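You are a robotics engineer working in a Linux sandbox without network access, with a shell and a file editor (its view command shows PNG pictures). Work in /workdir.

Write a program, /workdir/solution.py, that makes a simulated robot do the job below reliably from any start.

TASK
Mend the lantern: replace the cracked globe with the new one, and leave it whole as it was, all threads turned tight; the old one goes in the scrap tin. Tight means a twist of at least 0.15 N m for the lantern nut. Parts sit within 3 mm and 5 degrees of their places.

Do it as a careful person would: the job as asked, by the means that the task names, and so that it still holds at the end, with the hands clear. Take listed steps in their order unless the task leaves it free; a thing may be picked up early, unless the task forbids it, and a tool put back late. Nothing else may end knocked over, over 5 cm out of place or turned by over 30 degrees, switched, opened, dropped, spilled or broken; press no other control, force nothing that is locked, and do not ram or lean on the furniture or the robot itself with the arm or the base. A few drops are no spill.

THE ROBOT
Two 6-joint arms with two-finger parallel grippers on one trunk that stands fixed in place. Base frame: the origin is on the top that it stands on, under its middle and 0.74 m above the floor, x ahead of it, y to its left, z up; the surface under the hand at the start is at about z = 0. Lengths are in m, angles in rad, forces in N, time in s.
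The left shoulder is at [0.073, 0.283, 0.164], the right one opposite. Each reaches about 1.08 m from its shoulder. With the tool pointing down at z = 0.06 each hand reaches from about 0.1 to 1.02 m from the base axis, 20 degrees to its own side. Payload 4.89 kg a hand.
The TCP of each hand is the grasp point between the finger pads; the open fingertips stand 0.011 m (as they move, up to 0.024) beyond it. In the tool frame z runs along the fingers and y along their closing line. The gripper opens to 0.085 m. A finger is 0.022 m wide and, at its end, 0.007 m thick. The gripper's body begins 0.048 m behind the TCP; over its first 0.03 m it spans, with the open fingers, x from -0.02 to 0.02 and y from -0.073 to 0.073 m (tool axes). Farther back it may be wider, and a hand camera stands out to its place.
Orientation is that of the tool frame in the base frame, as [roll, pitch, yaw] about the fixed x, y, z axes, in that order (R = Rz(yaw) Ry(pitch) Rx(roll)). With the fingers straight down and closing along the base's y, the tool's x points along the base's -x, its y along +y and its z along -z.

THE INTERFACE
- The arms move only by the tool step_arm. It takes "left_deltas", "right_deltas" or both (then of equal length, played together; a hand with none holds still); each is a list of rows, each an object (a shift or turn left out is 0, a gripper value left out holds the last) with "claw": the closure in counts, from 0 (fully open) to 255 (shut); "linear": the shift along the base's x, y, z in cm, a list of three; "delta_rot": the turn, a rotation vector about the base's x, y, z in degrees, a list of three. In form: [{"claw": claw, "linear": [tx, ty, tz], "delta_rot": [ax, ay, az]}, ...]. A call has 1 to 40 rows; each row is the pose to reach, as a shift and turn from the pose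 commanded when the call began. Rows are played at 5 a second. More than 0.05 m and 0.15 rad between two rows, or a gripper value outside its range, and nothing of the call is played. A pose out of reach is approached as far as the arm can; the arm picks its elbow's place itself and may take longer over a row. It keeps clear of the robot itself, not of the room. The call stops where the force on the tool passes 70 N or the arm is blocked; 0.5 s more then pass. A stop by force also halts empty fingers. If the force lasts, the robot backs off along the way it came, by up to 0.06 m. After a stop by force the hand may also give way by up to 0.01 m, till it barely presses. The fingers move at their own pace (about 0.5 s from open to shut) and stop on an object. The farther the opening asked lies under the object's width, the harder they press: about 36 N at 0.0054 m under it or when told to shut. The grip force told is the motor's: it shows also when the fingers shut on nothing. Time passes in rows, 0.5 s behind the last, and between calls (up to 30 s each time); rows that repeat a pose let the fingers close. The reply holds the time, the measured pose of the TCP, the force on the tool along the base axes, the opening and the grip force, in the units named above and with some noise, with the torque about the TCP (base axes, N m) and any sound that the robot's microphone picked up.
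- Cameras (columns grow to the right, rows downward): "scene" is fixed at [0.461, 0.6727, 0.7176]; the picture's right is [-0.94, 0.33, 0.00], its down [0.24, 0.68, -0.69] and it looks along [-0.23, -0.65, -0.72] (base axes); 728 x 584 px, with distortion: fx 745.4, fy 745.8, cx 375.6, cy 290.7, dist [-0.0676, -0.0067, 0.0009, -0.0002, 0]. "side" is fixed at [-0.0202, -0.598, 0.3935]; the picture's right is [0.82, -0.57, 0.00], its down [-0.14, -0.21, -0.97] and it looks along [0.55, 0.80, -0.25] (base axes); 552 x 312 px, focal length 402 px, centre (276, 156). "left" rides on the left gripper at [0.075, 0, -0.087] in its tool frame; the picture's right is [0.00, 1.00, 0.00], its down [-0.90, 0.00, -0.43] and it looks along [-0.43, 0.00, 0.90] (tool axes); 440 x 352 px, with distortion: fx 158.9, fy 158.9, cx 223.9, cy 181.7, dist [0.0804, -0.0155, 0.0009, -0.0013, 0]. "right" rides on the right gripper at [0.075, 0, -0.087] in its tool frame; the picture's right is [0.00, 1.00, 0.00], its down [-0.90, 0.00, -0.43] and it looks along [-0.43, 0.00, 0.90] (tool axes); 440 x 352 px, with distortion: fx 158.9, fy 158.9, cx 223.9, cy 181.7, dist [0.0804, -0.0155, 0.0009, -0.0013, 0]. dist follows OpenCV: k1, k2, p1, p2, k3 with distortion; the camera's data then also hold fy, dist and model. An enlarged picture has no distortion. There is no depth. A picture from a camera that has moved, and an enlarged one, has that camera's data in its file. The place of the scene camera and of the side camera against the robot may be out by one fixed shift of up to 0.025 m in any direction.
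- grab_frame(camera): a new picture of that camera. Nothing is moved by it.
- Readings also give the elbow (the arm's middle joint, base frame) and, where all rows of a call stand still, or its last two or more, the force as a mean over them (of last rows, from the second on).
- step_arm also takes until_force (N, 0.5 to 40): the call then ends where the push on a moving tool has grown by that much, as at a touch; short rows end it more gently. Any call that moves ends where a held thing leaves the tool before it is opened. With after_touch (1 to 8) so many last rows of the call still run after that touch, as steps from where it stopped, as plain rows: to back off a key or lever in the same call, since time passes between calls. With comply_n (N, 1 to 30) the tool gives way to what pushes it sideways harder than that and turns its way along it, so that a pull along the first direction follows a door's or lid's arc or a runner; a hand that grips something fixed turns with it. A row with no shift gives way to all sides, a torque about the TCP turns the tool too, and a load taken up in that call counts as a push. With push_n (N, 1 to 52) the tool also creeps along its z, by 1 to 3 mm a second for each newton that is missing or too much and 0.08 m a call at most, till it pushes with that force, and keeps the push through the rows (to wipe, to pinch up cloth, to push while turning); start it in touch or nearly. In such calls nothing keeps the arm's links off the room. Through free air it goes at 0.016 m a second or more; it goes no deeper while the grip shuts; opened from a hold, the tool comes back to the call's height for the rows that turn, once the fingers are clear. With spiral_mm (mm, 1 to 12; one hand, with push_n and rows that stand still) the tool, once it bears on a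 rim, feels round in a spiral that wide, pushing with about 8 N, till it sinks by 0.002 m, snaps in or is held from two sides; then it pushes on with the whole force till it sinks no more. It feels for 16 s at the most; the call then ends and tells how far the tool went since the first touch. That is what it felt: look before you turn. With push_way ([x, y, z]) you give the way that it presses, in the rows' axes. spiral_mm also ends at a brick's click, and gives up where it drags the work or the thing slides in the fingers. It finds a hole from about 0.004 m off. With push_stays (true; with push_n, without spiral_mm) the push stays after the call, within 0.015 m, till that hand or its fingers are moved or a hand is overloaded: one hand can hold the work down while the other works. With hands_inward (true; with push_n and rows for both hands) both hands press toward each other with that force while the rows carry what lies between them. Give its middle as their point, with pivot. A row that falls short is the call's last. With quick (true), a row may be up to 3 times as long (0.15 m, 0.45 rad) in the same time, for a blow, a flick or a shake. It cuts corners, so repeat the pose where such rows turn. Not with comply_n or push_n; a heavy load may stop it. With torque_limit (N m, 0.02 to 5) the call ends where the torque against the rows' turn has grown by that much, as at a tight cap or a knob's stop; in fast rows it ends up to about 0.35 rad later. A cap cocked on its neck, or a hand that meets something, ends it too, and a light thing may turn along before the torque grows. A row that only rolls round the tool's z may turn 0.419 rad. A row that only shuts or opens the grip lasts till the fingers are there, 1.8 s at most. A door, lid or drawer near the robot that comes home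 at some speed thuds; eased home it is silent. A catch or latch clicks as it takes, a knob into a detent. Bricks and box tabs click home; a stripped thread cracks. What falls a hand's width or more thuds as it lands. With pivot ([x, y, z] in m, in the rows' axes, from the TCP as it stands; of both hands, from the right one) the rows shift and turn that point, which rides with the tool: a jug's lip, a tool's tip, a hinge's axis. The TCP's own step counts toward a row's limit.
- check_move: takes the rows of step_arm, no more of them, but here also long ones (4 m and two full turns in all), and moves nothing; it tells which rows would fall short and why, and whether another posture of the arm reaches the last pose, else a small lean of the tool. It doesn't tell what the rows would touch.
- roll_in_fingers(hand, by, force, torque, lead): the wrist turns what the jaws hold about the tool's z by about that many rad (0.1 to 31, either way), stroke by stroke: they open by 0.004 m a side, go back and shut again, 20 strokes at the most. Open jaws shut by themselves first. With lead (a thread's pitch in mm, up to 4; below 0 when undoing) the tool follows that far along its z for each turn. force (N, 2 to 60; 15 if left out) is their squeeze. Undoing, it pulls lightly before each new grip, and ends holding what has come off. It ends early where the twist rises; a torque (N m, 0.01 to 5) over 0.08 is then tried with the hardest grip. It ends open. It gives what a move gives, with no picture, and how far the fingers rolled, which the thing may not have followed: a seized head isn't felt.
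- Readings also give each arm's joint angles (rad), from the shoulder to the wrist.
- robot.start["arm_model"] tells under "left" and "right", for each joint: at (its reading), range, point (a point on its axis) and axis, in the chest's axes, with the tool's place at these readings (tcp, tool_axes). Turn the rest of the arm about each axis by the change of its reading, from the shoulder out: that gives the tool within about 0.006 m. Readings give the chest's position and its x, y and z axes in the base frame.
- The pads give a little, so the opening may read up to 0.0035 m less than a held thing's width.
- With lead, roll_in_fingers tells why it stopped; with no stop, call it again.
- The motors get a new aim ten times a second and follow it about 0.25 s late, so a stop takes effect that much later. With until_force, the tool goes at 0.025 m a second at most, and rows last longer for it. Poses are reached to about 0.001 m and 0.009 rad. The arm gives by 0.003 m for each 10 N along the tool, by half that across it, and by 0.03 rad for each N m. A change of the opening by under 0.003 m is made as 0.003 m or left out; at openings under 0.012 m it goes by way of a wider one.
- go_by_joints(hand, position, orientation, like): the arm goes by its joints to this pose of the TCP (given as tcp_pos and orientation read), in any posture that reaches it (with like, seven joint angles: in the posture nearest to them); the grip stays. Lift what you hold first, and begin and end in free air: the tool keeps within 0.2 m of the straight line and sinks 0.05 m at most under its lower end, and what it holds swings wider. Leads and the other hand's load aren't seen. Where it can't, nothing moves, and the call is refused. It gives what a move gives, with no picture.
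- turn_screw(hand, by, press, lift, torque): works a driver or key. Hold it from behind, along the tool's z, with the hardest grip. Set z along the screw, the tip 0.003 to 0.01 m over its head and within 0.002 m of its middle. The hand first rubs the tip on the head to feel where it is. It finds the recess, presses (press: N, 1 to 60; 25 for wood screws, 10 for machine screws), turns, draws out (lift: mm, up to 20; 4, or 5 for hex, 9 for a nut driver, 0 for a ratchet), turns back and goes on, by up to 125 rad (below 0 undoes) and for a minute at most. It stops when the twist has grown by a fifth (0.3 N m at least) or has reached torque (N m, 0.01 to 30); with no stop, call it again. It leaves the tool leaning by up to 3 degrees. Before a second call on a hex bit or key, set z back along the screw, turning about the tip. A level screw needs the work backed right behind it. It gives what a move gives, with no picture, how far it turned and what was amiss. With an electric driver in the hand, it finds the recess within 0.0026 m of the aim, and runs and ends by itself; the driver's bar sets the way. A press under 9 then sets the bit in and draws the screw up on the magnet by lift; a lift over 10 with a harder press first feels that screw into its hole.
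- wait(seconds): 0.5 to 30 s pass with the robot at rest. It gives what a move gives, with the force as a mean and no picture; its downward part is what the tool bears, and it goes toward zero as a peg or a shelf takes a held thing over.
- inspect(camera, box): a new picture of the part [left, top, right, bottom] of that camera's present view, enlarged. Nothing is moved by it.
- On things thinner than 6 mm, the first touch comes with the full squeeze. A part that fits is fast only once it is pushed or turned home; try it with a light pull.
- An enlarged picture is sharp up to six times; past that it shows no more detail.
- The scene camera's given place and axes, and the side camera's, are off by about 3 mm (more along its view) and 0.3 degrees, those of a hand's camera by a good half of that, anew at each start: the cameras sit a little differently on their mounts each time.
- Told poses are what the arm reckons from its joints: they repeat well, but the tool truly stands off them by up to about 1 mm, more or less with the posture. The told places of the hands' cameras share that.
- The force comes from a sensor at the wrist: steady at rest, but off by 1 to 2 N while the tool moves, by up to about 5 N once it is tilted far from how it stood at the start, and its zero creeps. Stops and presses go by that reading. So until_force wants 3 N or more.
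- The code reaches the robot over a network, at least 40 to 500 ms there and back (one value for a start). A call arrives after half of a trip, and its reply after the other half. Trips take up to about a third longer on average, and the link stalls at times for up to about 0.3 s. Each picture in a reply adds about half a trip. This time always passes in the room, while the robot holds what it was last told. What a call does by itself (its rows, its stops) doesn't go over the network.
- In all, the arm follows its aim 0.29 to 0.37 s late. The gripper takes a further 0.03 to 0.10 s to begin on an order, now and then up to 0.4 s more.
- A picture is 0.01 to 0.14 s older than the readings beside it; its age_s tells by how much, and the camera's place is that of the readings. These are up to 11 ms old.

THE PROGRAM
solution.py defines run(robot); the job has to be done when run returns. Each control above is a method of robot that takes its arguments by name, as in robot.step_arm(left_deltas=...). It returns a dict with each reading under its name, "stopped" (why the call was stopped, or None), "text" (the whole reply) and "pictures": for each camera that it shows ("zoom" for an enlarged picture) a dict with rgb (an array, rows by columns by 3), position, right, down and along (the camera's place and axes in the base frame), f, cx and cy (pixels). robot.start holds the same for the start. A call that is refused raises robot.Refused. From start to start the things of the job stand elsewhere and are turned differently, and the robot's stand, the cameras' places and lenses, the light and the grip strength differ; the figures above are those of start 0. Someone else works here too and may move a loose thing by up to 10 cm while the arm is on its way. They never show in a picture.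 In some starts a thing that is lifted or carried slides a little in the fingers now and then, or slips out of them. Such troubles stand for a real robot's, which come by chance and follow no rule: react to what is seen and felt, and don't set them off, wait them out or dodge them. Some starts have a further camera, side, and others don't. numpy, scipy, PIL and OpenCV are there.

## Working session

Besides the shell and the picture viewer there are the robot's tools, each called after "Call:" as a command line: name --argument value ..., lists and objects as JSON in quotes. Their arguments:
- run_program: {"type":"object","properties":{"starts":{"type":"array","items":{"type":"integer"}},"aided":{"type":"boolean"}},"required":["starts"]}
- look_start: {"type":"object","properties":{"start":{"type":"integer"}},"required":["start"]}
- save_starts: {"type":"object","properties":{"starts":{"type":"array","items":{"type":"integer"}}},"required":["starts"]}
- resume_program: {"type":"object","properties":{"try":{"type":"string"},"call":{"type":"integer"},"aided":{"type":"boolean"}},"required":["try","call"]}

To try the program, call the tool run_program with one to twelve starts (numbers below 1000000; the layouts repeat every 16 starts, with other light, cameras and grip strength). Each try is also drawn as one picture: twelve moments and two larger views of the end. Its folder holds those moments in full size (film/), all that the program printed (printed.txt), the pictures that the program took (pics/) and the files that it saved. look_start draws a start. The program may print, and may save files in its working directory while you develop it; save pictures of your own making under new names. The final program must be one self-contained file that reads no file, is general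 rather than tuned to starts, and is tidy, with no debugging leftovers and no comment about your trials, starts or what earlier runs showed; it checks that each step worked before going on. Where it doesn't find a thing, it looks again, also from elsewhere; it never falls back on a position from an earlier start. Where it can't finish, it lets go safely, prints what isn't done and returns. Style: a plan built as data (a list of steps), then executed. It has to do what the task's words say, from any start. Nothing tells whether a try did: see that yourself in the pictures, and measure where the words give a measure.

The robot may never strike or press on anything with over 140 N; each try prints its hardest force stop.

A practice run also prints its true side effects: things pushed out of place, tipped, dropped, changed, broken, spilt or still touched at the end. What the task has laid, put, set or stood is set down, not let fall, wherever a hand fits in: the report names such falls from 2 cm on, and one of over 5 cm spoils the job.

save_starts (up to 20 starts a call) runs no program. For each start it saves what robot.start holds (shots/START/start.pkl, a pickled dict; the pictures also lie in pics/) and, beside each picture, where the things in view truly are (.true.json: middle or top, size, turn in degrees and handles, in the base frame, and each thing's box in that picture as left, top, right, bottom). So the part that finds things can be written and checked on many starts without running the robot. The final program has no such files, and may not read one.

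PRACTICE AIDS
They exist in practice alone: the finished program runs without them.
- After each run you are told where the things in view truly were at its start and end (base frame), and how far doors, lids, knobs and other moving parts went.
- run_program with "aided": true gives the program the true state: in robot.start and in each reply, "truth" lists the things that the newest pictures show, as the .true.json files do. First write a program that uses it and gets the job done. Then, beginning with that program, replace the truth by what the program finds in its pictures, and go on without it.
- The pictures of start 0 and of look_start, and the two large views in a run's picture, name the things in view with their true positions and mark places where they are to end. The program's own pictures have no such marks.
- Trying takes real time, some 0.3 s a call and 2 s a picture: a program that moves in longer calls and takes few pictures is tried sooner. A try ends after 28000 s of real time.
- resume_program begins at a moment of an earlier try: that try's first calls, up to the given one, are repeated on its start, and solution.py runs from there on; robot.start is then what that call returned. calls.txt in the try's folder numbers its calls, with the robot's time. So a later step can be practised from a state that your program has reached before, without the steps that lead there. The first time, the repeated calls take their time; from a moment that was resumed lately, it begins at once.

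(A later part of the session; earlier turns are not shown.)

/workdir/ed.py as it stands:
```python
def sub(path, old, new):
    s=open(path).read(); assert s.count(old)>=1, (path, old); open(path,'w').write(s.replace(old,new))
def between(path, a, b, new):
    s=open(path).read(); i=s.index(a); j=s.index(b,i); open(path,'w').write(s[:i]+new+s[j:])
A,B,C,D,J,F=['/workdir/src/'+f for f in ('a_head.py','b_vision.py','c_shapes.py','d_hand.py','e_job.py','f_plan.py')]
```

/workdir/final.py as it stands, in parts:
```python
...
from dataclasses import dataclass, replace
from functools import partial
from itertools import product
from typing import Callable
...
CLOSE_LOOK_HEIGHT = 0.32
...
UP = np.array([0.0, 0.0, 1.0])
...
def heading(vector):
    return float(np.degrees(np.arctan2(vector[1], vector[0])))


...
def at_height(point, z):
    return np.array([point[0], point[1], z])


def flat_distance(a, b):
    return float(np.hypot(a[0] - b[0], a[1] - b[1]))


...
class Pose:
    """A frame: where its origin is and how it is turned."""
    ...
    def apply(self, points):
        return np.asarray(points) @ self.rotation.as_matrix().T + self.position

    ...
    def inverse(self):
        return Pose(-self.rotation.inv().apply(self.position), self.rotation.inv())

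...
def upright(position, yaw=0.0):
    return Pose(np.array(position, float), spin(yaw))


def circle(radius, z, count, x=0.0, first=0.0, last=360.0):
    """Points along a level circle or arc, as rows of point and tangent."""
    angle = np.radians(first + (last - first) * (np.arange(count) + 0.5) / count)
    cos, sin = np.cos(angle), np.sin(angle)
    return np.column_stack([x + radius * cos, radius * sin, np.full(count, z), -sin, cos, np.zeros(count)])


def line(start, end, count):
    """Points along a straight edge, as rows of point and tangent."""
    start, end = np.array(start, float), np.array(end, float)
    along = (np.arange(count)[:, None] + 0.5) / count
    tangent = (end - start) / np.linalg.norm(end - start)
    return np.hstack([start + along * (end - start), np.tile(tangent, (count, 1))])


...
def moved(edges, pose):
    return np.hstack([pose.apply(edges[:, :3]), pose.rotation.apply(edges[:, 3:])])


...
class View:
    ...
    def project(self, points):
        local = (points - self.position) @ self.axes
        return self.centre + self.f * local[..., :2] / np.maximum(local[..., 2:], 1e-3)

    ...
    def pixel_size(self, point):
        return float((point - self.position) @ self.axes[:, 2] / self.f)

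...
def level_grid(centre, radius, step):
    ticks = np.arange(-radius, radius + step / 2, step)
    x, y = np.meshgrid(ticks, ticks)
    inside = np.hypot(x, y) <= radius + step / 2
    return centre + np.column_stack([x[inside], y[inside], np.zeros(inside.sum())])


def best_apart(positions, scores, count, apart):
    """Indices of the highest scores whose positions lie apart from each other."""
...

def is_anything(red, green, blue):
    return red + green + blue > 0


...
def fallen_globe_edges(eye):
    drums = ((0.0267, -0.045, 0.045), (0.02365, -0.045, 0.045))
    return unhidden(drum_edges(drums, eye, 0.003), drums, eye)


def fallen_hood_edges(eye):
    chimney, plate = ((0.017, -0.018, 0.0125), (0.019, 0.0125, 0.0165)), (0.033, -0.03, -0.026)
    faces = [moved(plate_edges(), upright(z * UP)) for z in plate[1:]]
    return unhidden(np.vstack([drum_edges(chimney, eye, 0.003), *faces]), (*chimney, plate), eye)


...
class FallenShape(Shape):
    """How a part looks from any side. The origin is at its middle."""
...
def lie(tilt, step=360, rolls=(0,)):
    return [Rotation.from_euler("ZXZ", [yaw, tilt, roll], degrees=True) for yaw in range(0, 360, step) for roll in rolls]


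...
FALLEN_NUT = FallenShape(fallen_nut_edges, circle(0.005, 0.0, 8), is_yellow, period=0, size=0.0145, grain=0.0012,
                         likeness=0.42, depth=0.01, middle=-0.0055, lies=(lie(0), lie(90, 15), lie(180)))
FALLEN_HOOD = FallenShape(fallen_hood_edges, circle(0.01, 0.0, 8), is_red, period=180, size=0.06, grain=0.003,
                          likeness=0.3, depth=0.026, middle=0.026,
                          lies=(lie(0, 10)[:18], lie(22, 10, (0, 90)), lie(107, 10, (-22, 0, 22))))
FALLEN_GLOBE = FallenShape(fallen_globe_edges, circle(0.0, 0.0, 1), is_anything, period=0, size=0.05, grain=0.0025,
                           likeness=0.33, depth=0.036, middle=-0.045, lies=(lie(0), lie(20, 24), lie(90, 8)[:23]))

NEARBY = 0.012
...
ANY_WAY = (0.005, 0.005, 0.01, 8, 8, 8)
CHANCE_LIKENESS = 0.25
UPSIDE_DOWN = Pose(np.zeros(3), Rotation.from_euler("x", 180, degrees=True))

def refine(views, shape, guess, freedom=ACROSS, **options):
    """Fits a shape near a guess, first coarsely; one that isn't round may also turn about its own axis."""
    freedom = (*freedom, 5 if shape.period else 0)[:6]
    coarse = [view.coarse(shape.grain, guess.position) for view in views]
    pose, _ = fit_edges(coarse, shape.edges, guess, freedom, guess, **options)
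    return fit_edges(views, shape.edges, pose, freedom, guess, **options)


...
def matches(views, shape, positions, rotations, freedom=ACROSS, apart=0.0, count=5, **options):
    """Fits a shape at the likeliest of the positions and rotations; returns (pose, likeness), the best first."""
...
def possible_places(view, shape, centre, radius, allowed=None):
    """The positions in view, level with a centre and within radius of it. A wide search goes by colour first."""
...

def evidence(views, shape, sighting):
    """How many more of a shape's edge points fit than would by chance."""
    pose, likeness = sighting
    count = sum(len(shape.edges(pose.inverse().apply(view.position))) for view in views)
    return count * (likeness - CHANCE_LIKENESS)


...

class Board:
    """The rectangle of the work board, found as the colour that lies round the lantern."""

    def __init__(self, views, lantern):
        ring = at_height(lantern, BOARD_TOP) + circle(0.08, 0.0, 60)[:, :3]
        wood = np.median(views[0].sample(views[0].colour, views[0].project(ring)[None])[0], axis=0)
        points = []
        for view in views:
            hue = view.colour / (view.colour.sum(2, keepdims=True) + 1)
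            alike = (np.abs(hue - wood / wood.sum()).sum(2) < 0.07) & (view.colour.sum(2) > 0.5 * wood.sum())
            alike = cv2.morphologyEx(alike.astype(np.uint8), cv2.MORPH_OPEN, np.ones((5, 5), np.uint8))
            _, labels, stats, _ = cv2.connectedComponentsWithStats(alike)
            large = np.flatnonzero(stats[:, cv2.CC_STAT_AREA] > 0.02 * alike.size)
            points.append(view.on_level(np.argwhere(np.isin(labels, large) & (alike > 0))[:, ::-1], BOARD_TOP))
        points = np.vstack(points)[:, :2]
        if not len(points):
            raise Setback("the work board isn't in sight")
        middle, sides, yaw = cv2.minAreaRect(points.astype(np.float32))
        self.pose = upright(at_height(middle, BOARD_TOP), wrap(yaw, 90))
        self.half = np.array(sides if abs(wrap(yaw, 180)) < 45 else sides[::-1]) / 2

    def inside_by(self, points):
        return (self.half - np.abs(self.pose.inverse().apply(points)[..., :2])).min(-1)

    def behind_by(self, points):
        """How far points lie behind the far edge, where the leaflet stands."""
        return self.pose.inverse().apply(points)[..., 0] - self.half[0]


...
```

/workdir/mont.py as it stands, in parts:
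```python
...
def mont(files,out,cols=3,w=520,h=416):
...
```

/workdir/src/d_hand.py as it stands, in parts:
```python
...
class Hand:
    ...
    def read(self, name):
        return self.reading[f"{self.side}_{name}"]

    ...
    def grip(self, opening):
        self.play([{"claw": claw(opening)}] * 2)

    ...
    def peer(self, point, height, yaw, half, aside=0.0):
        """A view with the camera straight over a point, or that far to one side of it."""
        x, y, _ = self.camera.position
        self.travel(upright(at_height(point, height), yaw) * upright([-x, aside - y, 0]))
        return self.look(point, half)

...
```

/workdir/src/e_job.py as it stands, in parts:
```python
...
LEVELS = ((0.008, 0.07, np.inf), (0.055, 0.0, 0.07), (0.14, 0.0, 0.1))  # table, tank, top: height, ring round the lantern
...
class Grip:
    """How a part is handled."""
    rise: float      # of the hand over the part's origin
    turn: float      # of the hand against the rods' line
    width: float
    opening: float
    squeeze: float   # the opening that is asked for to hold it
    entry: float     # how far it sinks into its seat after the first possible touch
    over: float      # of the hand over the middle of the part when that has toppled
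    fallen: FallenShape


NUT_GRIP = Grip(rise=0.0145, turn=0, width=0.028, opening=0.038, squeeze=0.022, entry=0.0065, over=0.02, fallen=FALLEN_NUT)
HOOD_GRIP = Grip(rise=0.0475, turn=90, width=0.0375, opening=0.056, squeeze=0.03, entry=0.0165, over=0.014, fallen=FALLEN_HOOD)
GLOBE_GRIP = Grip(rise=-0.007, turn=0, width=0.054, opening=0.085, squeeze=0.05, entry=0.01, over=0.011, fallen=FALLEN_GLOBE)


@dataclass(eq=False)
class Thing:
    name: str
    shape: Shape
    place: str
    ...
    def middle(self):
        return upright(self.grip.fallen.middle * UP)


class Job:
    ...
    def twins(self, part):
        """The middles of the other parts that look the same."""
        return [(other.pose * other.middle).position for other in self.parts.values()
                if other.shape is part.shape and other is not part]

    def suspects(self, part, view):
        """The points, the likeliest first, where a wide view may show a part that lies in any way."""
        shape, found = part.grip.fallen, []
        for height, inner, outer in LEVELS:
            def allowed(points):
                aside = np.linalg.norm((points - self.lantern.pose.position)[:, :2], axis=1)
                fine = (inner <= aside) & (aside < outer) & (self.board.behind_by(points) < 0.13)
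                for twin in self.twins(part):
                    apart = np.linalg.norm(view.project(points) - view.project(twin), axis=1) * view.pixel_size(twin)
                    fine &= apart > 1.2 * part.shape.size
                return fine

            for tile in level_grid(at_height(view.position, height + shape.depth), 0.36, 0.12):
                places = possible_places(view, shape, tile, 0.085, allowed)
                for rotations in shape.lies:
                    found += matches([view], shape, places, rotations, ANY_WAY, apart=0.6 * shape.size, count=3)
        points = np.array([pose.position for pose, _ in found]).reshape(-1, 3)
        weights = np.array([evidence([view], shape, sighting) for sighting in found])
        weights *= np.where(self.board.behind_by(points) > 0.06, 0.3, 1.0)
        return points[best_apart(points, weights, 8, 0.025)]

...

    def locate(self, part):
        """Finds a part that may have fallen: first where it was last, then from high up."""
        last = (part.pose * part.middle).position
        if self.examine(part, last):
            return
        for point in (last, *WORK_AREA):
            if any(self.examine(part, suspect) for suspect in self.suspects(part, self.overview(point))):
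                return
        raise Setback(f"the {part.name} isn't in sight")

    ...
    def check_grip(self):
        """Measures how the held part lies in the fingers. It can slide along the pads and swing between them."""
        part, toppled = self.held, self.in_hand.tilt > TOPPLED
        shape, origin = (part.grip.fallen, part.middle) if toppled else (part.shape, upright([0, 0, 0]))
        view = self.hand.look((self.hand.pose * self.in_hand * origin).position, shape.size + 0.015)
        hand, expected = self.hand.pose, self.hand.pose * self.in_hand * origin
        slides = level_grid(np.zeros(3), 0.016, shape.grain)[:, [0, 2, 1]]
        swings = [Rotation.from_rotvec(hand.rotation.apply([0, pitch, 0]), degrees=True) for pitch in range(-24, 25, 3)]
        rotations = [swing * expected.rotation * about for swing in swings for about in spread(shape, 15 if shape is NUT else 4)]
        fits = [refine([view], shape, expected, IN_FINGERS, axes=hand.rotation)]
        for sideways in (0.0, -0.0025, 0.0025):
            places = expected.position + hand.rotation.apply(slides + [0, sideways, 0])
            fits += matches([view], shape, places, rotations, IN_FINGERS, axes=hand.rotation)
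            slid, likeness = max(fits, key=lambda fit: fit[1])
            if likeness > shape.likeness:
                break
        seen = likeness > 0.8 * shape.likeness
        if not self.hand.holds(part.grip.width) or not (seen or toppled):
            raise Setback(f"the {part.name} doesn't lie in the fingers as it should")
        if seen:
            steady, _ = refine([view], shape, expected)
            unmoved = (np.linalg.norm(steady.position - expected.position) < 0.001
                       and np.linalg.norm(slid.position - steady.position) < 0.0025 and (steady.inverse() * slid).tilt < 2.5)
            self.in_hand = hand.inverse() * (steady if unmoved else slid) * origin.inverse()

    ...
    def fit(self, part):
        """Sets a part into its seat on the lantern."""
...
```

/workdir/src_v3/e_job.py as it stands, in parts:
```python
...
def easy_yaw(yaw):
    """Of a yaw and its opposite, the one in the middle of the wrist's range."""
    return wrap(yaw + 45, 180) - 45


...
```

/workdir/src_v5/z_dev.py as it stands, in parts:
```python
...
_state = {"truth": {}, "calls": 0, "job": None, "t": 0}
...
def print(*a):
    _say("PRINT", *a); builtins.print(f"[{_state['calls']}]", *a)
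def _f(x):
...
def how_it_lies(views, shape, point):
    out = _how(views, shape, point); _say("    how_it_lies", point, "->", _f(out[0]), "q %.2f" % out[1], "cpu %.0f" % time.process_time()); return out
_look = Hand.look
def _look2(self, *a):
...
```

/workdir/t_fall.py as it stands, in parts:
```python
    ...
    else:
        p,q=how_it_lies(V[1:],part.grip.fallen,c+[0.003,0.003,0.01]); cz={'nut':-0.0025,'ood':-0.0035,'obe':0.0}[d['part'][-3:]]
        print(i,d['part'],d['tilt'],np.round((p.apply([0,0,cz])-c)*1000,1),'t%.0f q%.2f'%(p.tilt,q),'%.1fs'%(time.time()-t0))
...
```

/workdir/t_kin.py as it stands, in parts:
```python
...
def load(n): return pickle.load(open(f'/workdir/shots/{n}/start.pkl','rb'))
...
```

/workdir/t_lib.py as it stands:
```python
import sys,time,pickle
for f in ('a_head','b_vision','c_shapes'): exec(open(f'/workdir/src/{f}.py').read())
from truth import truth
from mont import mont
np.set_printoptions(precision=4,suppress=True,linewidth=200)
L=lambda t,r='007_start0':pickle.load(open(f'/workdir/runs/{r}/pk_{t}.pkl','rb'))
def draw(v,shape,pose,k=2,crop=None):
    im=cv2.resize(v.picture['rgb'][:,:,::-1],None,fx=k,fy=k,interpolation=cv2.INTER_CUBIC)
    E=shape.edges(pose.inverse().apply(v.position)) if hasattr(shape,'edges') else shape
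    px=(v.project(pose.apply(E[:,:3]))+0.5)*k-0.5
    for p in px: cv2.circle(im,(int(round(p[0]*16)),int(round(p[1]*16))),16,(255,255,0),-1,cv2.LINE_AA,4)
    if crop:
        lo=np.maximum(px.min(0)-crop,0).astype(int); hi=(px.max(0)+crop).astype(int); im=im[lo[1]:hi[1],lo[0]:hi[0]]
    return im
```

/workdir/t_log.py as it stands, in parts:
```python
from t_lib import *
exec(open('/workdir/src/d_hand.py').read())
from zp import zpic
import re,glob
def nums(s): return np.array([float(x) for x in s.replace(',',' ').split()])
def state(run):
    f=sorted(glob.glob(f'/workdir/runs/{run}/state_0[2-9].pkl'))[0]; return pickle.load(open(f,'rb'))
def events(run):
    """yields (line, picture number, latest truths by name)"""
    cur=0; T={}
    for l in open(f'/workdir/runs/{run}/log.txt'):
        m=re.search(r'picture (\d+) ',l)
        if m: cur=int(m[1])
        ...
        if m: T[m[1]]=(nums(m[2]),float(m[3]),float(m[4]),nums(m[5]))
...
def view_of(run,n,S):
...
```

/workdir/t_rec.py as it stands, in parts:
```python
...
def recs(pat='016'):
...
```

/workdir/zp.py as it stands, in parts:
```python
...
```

View /workdir/pics/m.png

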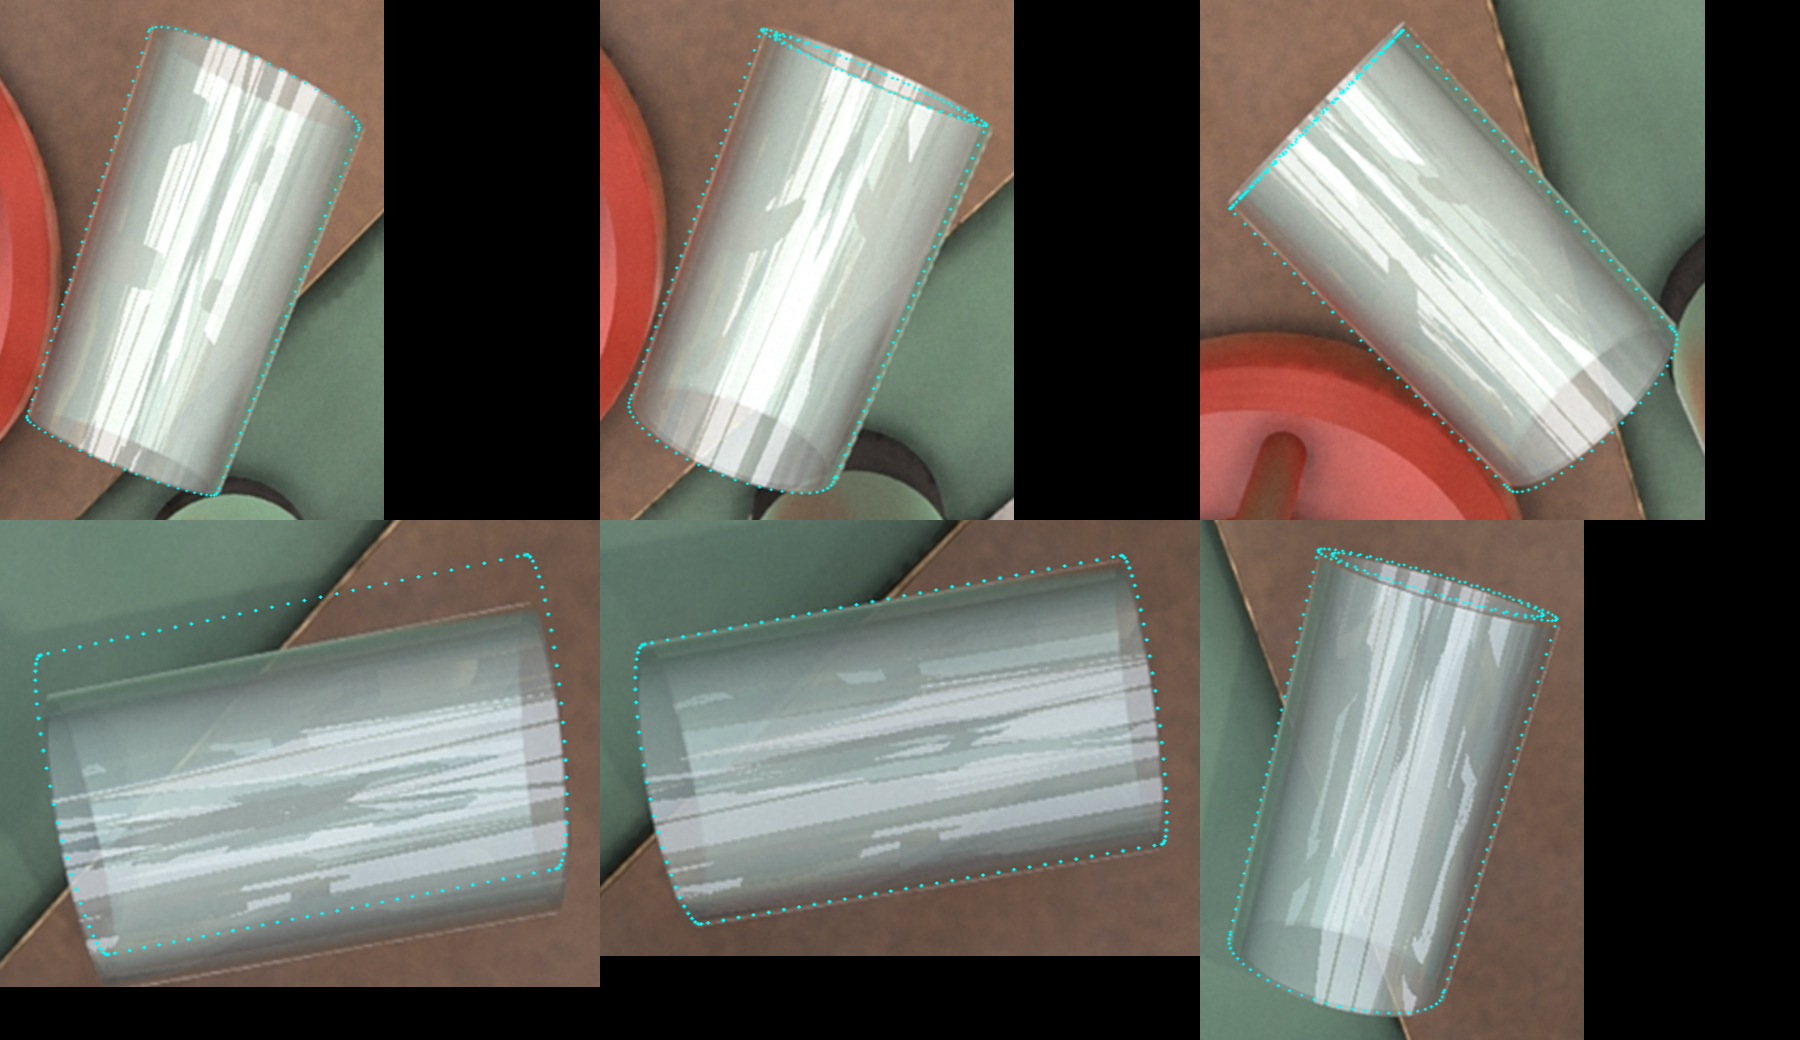

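```bash
cd /workdir; python3 - <<'E'
from ed import *
sub(C,'''def is_anything(''','''def is_grey(red, green, blue):
    return np.minimum(np.minimum(red, green), blue) > 0.79 * np.maximum(np.maximum(red, green), blue)


def is_anything(''')
sub(C,'''FALLEN_GLOBE = FallenShape(fallen_globe_edges, circle(0.0, 0.0, 1), is_anything, period=0, size=0.05, grain=0.0025,
                           likeness=0.33, depth=0.036, middle=-0.045, lies=(lie(0), lie(20, 24), lie(90, 8)[:23]))
''','''LYING_GLOBE = FallenShape(fallen_globe_edges, circle(0.014, 0.0, 12), is_grey, period=0, size=0.05, grain=0.0025,
                          likeness=0.25, depth=0.027, middle=-0.045, lies=(lie(90, 8)[:23],))
STANDING_GLOBE = replace(LYING_GLOBE, tint=is_anything, likeness=0.38, depth=0.045, lies=(lie(0), lie(20, 24)))
''')
sub(C,'''CHANCE_LIKENESS = 0.25
''','')
between(C,'def evidence(','class Board','''def evidence(views, shape, pose, likeness):
    """How many more of a shape's edge points fit than would by chance."""
    count = sum(len(shape.edges(pose.inverse().apply(view.position))) for view in views)
    return count * (likeness - 0.6 * shape.likeness)


def is_credible(views, shape, pose, likeness):
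    """Whether a fit is close enough, has the right colour and lies on the table rather than in it."""
    tinted = np.mean([view.tinted(shape.patch[:, :3], shape.tint, pose.position[None]) for view in views])
    lowest = min(moved(shape.edges(pose.inverse().apply(view.position)), pose)[:, 2].min() for view in views)
    return likeness > shape.likeness and tinted > 0.45 and lowest > -0.006


def how_it_lies(views, shapes, point):
    """The pose of a fallen part's middle near a point, from views from several sides, or None."""
    found = []
    for shape in shapes:
        step = 1.5 * shape.grain
        positions = np.vstack([level_grid(point + z * UP, 6 * step, step) for z in np.arange(-0.022, 0.022, step)])
        fits = [fit for rotations in shape.lies for fit in matches(views, shape, positions, rotations, ANY_WAY)]
        if fits and shape is FALLEN_NUT:
            best, _ = max(fits, key=lambda fit: evidence(views, shape, *fit))
            fits.append(refine(views, shape, best * UPSIDE_DOWN, ANY_WAY))
        found += [(evidence(views, shape, *fit), fit[0]) for fit in fits if is_credible(views, shape, *fit)]
    return max(found, key=lambda choice: choice[0], default=(0, None))[1]


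''')
sub(A,'from functools import partial\n','')
sub(J,'    fallen: FallenShape\n','    fallen: tuple    # its shapes from any side, the first for when it has toppled\n')
between(J,'NUT_GRIP = ','@dataclass(eq=False)','''NUT_GRIP = Grip(rise=0.0145, turn=0, width=0.028, opening=0.038, squeeze=0.022, entry=0.0065, over=0.02,
                fallen=(FALLEN_NUT,))
HOOD_GRIP = Grip(rise=0.0475, turn=90, width=0.0375, opening=0.056, squeeze=0.03, entry=0.0165, over=0.014,
                 fallen=(FALLEN_HOOD,))
GLOBE_GRIP = Grip(rise=-0.007, turn=0, width=0.054, opening=0.085, squeeze=0.05, entry=0.01, over=0.011,
                  fallen=(LYING_GLOBE, STANDING_GLOBE))


''')
sub(J,'self.grip.fallen.middle','self.grip.fallen[0].middle')
sub(J,'(part.grip.fallen, part.middle) if toppled','(part.grip.fallen[0], part.middle) if toppled')
between(J,'''        shape, found = part.grip.fallen, []''','''    def locate(''','''        found = []
        for shape, (height, inner, outer) in product(part.grip.fallen, LEVELS):
            def allowed(points):
                aside = np.linalg.norm((points - self.lantern.pose.position)[:, :2], axis=1)
                fine = (inner <= aside) & (aside < outer) & (self.board.behind_by(points) < 0.13)
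                for twin in self.twins(part):
                    apart = np.linalg.norm(view.project(points) - view.project(twin), axis=1) * view.pixel_size(twin)
                    fine &= apart > 1.2 * part.shape.size
                return fine

            for tile in level_grid(at_height(view.position, height + shape.depth), 0.36, 0.12):
                places = possible_places(view, shape, tile, 0.085, allowed)
                found += [(*pose.position, evidence([view], shape, pose, likeness)) for rotations in shape.lies
                          for pose, likeness in matches([view], shape, places, rotations, ANY_WAY, 0.6 * shape.size, 3)]
        points, weights = np.hsplit(np.reshape(found, (-1, 4)), [3])
        weights = weights[:, 0] * np.where(self.board.behind_by(points) > 0.06, 0.3, 1.0)
        return points[best_apart(points, weights, 8, 0.025)]

    def examine(self, part, point):
        """Looks from three sides whether a part lies at a point; notes its pose if so."""
        yaw, half = easy_yaw(heading(point - self.lantern.pose.position)), part.grip.fallen[0].size + 0.03
        views = [self.hand.peer(point, CLOSE_LOOK_HEIGHT, yaw, half, aside) for aside in (0.0, -0.16, 0.16)]
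        middle = how_it_lies(views, part.grip.fallen, point)
        found = middle and all(np.linalg.norm(twin - middle.position) > 0.012 for twin in self.twins(part))
        if found:
            part.pose = middle * part.middle.inverse()
        return found

''')
sub('/workdir/src/z_dev.py','''"->", _f(out[0]), "q %.2f" % out[1], "cpu''','''"->", _f(out), _state.pop("qs", [])[:4], "cpu''')
sub('/workdir/src/z_dev.py','''_look = Hand.look''','''_cred = is_credible
def is_credible(views, shape, pose, likeness):
    out = _cred(views, shape, pose, likeness); _state["qs"] = sorted(_state.get("qs", []) + [(round(likeness, 2), round(pose.tilt), bool(out))], reverse=True); return out
_look = Hand.look''')
sub('/workdir/t_fall.py','''p,q=how_it_lies(V[1:],part.grip.fallen,c+[0.003,0.003,0.01]);''','''p=how_it_lies(V[1:],part.grip.fallen,c+[0.003,0.003,0.01]) or upright([0,0,0]); q=0;''')
E
./build.sh; (python3 t_fall.py close > o1.txt 2>&1 &) ; python3 t_fall.py wide 9 10 14 18 22 23 0 1 11 12 2 8; sleep 30; cat o1.txt
cat > t_y.py <<'E'
from t_log import *
exec(open('/workdir/src/e_job.py').read())
class H:
    def __init__(s,*a): pass
Hand=H
run='023_start11'; S=pickle.load(open(f'runs/{run}/state_08.pkl','rb'))
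job=Job(None); job.board=B=Board.__new__(Board); B.pose=upright(*S['board'][:2]); B.half=S['board'][2]
for t in (job.lantern, job.tin, *job.parts.values()):
    place, pose, seat = S["things"][t.name]; t.place = place; t.pose = pose and Pose(*pose)
for n in (101,111,161,256,263):
    t0=time.time(); P=job.suspects(job.parts['new globe'],view_of(run,n,S)[0]); print(n,[f"{flat_distance(p,[0.197,0.352])*1000:.0f}/{p[2]*1000:.0f}" for p in P],time.time()-t0)
for n,pt in ((105,[0.2296,0.2478,0.0456]),(137,[0.2776,-0.0147,0.0853]),(143,[0.2435,0.1394,0.0284]),(146,[0.197,0.33,0.03])):
    p=how_it_lies([view_of(run,n+k,S)[0] for k in range(3)],GLOBE_GRIP.fallen,np.array(pt)); print(p and (p.position,p.tilt))
E
python3 t_y.py
```

```text
1600 solution.py
9 cracked globe 180 ['144/45', '257/-13', '281/-16', '2/5', '295/-6', '76/6', '153/129', '224/2'] 22.9s
10 new globe 90 ['98/46', '311/-6', '33/7', '34/1', '355/-3', '363/-13', '138/10', '322/-15'] 18.6s
14 new globe 90 ['5/1', '341/-4', '240/8', '274/-3', '76/-5', '200/-2', '159/-7', '65/4'] 21.5s
18 new globe 0 ['13/1', '246/-20', '140/-12', '216/98', '109/-14', '282/-31', '240/-29', '290/-14'] 17.6s
22 cracked globe 100 ['3/1', '185/41', '173/19', '229/-5', '247/-16', '315/-10', '348/-7', '46/-13'] 21.5s
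23 new globe 19 ['4/-2', '117/19', '246/-30', '44/-41', '288/-37', '221/-17', '315/-18', '230/-29'] 20.6s
0 first nut 0 ['5/10', '189/47', '51/124', '165/134', '64/147', '152/51', '174/112', '194/-0'] 2.6s
1 second nut 90 ['171/-12', '144/111', '219/45', '9/-5', '190/41', '438/-10', '506/-9', '368/-6'] 1.9s
11 first nut 90 ['168/123', '192/42', '170/46', '8/-19', '254/-2', '188/118', '203/29'] 1.4s
12 second nut 180 ['7/8', '267/57', '274/144', '186/13', '369/7', '290/12'] 1.4s
2 hood 21 ['10/-13', '50/-104', '41/-92', '49/-111', '65/-101', '68/-147', '41/-84', '82/-148'] 13.7s
8 hood 109 ['260/158', '272/115', '291/78', '270/72', '286/53', '244/47', '319/-5', '224/61'] 10.8s
0 first nut 0 [-1.1  0.   0.5] t6 q0.00 3.2s
1 second nut 90 [-1.4  0.8  0.5] t91 q0.00 3.1s
2 hood 21 [-1.4  0.4  0.3] t22 q0.00 13.0s
3 first nut 0 [ 0.9 -0.2 -1.1] t2 q0.00 2.9s
4 second nut 90 [ 0.8 -0.1 -0.5] t90 q0.00 2.7s
5 first nut 90 [ 0.1  0.7 -1. ] t91 q0.00 3.0s
6 first nut 0 [ 0.   0.5 -0.5] t3 q0.00 3.0s
7 second nut 0 [-0.1  0.4 -1.5] t5 q0.00 2.9s
8 hood 109 [-0.5  1.4  3.7] t112 q0.00 13.5s
9 cracked globe 180 [1.  1.1 0.5] t0 q0.00 2.3s
10 new globe 90 [-5.6 -0.5  3.7] t89 q0.00 2.4s
11 first nut 90 [-0.8 -0.5  0.5] t90 q0.00 2.8s
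12 second nut 180 [-0.1 -0.3  0.6] t180 q0.00 2.9s
13 hood 0 [-0.3 -0.8 -0.7] t0 q0.00 12.1s
14 new globe 90 [-3.4  1.5 -0.6] t90 q0.00 2.5s
15 first nut 90 [-0.7  0.3  1.3] t90 q0.00 3.0s
16 second nut 180 [ 0.4  0.2 -0.7] t179 q0.00 3.5s
17 hood 25 [-2.1  6.8  2.7] t22 q0.00 11.5s
18 new globe 0 [-1.1  0.5  1.1] t1 q0.00 2.1s
19 first nut 90 [-0.7  0.8  0.6] t91 q0.00 2.8s
20 second nut 0 [ 0.7 -0.9 -0.6] t2 q0.00 2.9s
21 hood 158 [ -9.2 -15.5  43. ] t19 q0.00 11.7s
22 cracked globe 100 [ 0.7 -1.4 -0.5] t80 q0.00 2.5s
23 new globe 19 [ 0.6 -1.4  0.3] t19 q0.00 2.2s
24 first nut 0 [ 0.8 -0.1 -0.1] t1 q0.00 2.5s
25 first nut 90 [-1.4  0.3 -0.8] t90 q0.00 2.9s
101 ['335/33', '279/36', '188/37', '138/33', '238/32', '395/35', '366/36', '212/40'] 23.414859294891357
111 ['239/64', '440/39', '266/66', '189/51', '417/40', '357/32', '65/49', '274/34'] 25.208478212356567
161 ['170/51', '29/8', '29/39', '75/54', '134/29', '52/44', '204/36', '171/39'] 20.011770248413086
256 ['335/47', '356/166', '65/49', '183/51', '208/49', '161/31', '282/34', '462/33'] 23.756489992141724
263 ['332/48', '267/67', '36/30', '361/161', '161/33', '67/37', '189/52', '455/42'] 25.54117441177368
None
None
None
(array([0.2174, 0.3266, 0.0205]), 87.89184450052285)
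```

```bash
cd /workdir; cat > t_y.py <<'E'
from t_log import *
from t_rec import recs
R=recs()
cases=[('023_start11',n,[0.197,0.352,0.027]) for n in (101,111,161)]+[(R[i]['run'],R[i]['pics'][0],R[i]['centre']) for i in (10,14,22,18,23,9)]
ims=[]
for run,n,c in cases:
    S=pickle.load(open(f'runs/{run}/state_02.pkl','rb')); v=view_of(run,n,S)[0]; c=np.array(c)
    im=v.picture['rgb'][:,:,::-1].copy()
    for shape,col in ((LYING_GLOBE,(0,255,255)),(STANDING_GLOBE,(255,0,255))):
        found=[]
        for tile in level_grid(at_height(v.position,0.008+shape.depth),0.36,0.12):
            places=possible_places(v,shape,tile,0.085)
            found+=[f for rot in shape.lies for f in matches([v],shape,places,rot,ANY_WAY,0.03,3)]
        P=np.array([p.position for p,_ in found]); q=np.array([q for _,q in found])
        b=best_apart(P,q,7,0.025)
        print(run,n,'lying' if shape is LYING_GLOBE else 'stand',[f"{flat_distance(P[k],c)*1000:.0f}:{q[k]:.2f}" for k in b])
        for j,k in enumerate(b): cv2.putText(im,str(j),tuple(v.project(P[k]).astype(int)+[-5,5]),0,0.7,col,2)
    cv2.circle(im,tuple(v.project(c).astype(int)),20,(0,255,0),1); ims.append(im)
mont(ims,'pics/m.png',3,560,448)
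E
python3 t_y.py
```

```text
023_start11 101 lying ['399:0.73', '381:0.66', '338:0.63', '365:0.60', '490:0.60', '409:0.59', '325:0.58']
023_start11 101 stand ['388:0.60', '229:0.55', '105:0.47', '371:0.43', '455:0.43', '555:0.43', '50:0.40']
023_start11 111 lying ['239:0.61', '440:0.60', '266:0.60', '189:0.60', '403:0.60', '417:0.59', '357:0.58']
023_start11 111 stand ['229:0.56', '423:0.41', '201:0.41', '377:0.40', '180:0.40', '54:0.40', '59:0.39']
023_start11 161 lying ['389:0.71', '170:0.70', '29:0.69', '467:0.67', '365:0.63', '415:0.62', '499:0.62']
023_start11 161 stand ['225:0.53', '98:0.49', '49:0.44', '260:0.43', '465:0.40', '461:0.39', '425:0.38']
016_start2 75 lying ['193:0.68', '270:0.65', '260:0.65', '311:0.62', '246:0.62', '228:0.61', '375:0.60']
016_start2 75 stand ['98:0.78', '79:0.54', '100:0.53', '160:0.51', '115:0.49', '334:0.45', '235:0.44']
016_start5 70 lying ['397:0.71', '339:0.70', '5:0.62', '379:0.61', '396:0.61', '389:0.59', '361:0.59']
016_start5 70 stand ['172:0.50', '128:0.48', '365:0.44', '324:0.40', '413:0.40', '437:0.39', '348:0.39']
016_start7 67 lying ['181:0.72', '3:0.67', '229:0.63', '152:0.60', '306:0.60', '181:0.59', '147:0.59']
016_start7 67 stand ['252:0.85', '173:0.78', '232:0.52', '58:0.46', '170:0.45', '38:0.45', '277:0.43']
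016_start6 94 lying ['120:0.66', '179:0.65', '265:0.64', '239:0.63', '206:0.63', '292:0.61', '343:0.61']
016_start6 94 stand ['13:0.85', '208:0.75', '180:0.53', '198:0.48', '59:0.47', '176:0.45', '176:0.43']
016_start7 74 lying ['161:0.66', '181:0.65', '168:0.65', '205:0.63', '246:0.61', '228:0.60', '309:0.58']
016_start7 74 stand ['117:0.75', '4:0.74', '44:0.69', '20:0.58', '180:0.54', '193:0.43', '133:0.39']
016_start2 68 lying ['133:0.72', '257:0.66', '181:0.62', '82:0.61', '230:0.60', '216:0.58', '259:0.58']
016_start2 68 stand ['156:0.80', '139:0.75', '147:0.71', '2:0.62', '91:0.48', '213:0.46', '120:0.43']
```

View /workdir/pics/m.png

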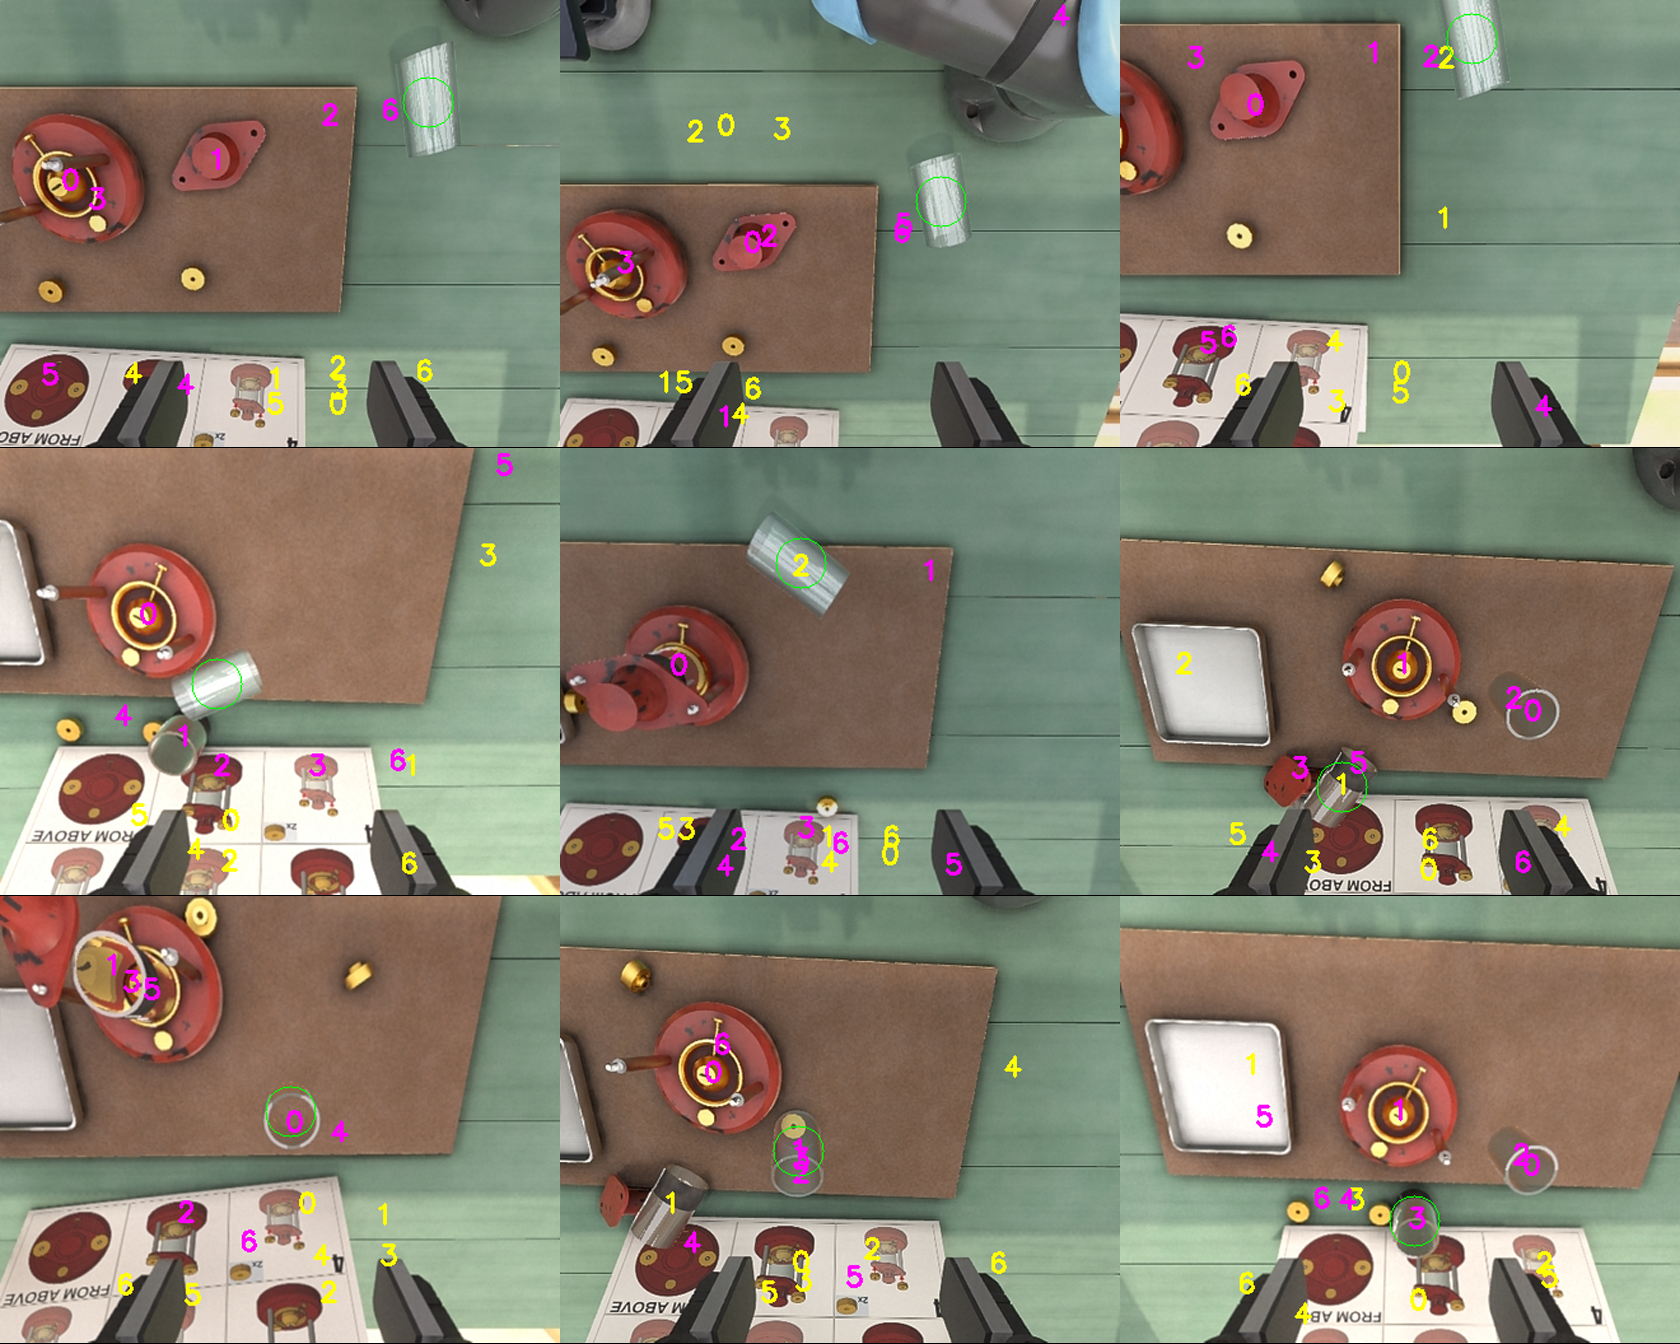

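```bash
cd /workdir; python3 - <<'E'
from ed import *
sub(C,'> 0.79 * np.maximum','> 0.82 * np.maximum')
sub(C,'''def fallen_hood_edges(''','''def lying_globe_edges(eye):
    """Its outline, and the streaks of light that run along the glass."""
    streaks = [line(foot - 0.036 * UP, foot + 0.036 * UP, 20)
               for foot in circle(0.0267, 0.0, 5, 0.0, heading(eye) - 40, heading(eye) + 40)[:, :3]]
    return np.vstack([fallen_globe_edges(eye), *streaks])


def fallen_hood_edges(''')
sub(C,'LYING_GLOBE = FallenShape(fallen_globe_edges,','LYING_GLOBE = FallenShape(lying_globe_edges,')
sub(C,'STANDING_GLOBE = replace(LYING_GLOBE, tint=is_anything, likeness=0.38, depth=0.045, lies=(lie(0), lie(20, 24)))',
'''STANDING_GLOBE = replace(LYING_GLOBE, edges=fallen_globe_edges, tint=is_anything, likeness=0.38, depth=0.045,
                         lies=(lie(0), lie(20, 24)))''')
E
sed -i 's/,(STANDING_GLOBE,(255,0,255)))/,)/' t_y.py; cat >> t_y.py <<'E'
for i in (10,14,22):
    d=R[i]; S=pickle.load(open(f'runs/{d["run"]}/state_02.pkl','rb')); V=[view_of(d['run'],n,S)[0] for n in d['pics']][1:]
    c=np.array(d['centre']); shape=LYING_GLOBE; step=1.5*shape.grain
    positions = np.vstack([level_grid(c+[0.003,0.003,0.01] + z * UP, 6 * step, step) for z in np.arange(-0.022, 0.022, step)])
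    print([(np.round((p.position-c)*1000,1),round(q,2),is_credible(V,shape,p,q)) for p,q in matches(V,shape,positions,shape.lies[0],ANY_WAY)[:3]])
E
python3 t_y.py
```

```text
023_start11 101 lying ['399:0.52', '5:0.49', '349:0.49', '403:0.42', '321:0.42', '325:0.42', '349:0.42']
023_start11 111 lying ['12:0.49', '460:0.44', '358:0.44', '366:0.43', '415:0.43', '168:0.42', '328:0.41']
023_start11 161 lying ['386:0.50', '174:0.49', '466:0.46', '366:0.46', '414:0.45', '206:0.43', '11:0.43']
016_start2 75 lying ['184:0.48', '265:0.48', '136:0.44', '231:0.43', '248:0.42', '179:0.42', '4:0.41']
016_start5 70 lying ['1:0.61', '370:0.49', '339:0.49', '412:0.43', '346:0.43', '448:0.42', '383:0.41']
016_start7 67 lying ['3:0.52', '180:0.50', '157:0.49', '246:0.48', '161:0.46', '152:0.44', '206:0.44']
016_start6 94 lying ['206:0.45', '174:0.45', '211:0.42', '206:0.40', '349:0.40', '141:0.40', '172:0.37']
016_start7 74 lying ['181:0.55', '217:0.51', '161:0.50', '251:0.46', '256:0.42', '377:0.41', '322:0.41']
016_start2 68 lying ['196:0.44', '243:0.44', '94:0.44', '324:0.43', '160:0.43', '194:0.42', '301:0.42']
[(array([4.9, 4.1, 4.2]), 0.38, np.True_), (array([5. , 4. , 3.4]), 0.37, np.True_), (array([-5.7, -0.4,  4.1]), 0.36, np.True_)]
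[(array([-3.9,  1.9,  0.8]), 0.35, np.True_), (array([-4.2, -0. , -1.7]), 0.31, np.True_), (array([-2.4, -0.1, -4.1]), 0.3, np.True_)]
[(array([-0.9, -0.5,  0.6]), 0.32, np.True_), (array([-0.9, -0.5,  0.5]), 0.32, np.True_), (array([-0.9, -0.6,  0.4]), 0.32, np.True_)]
```

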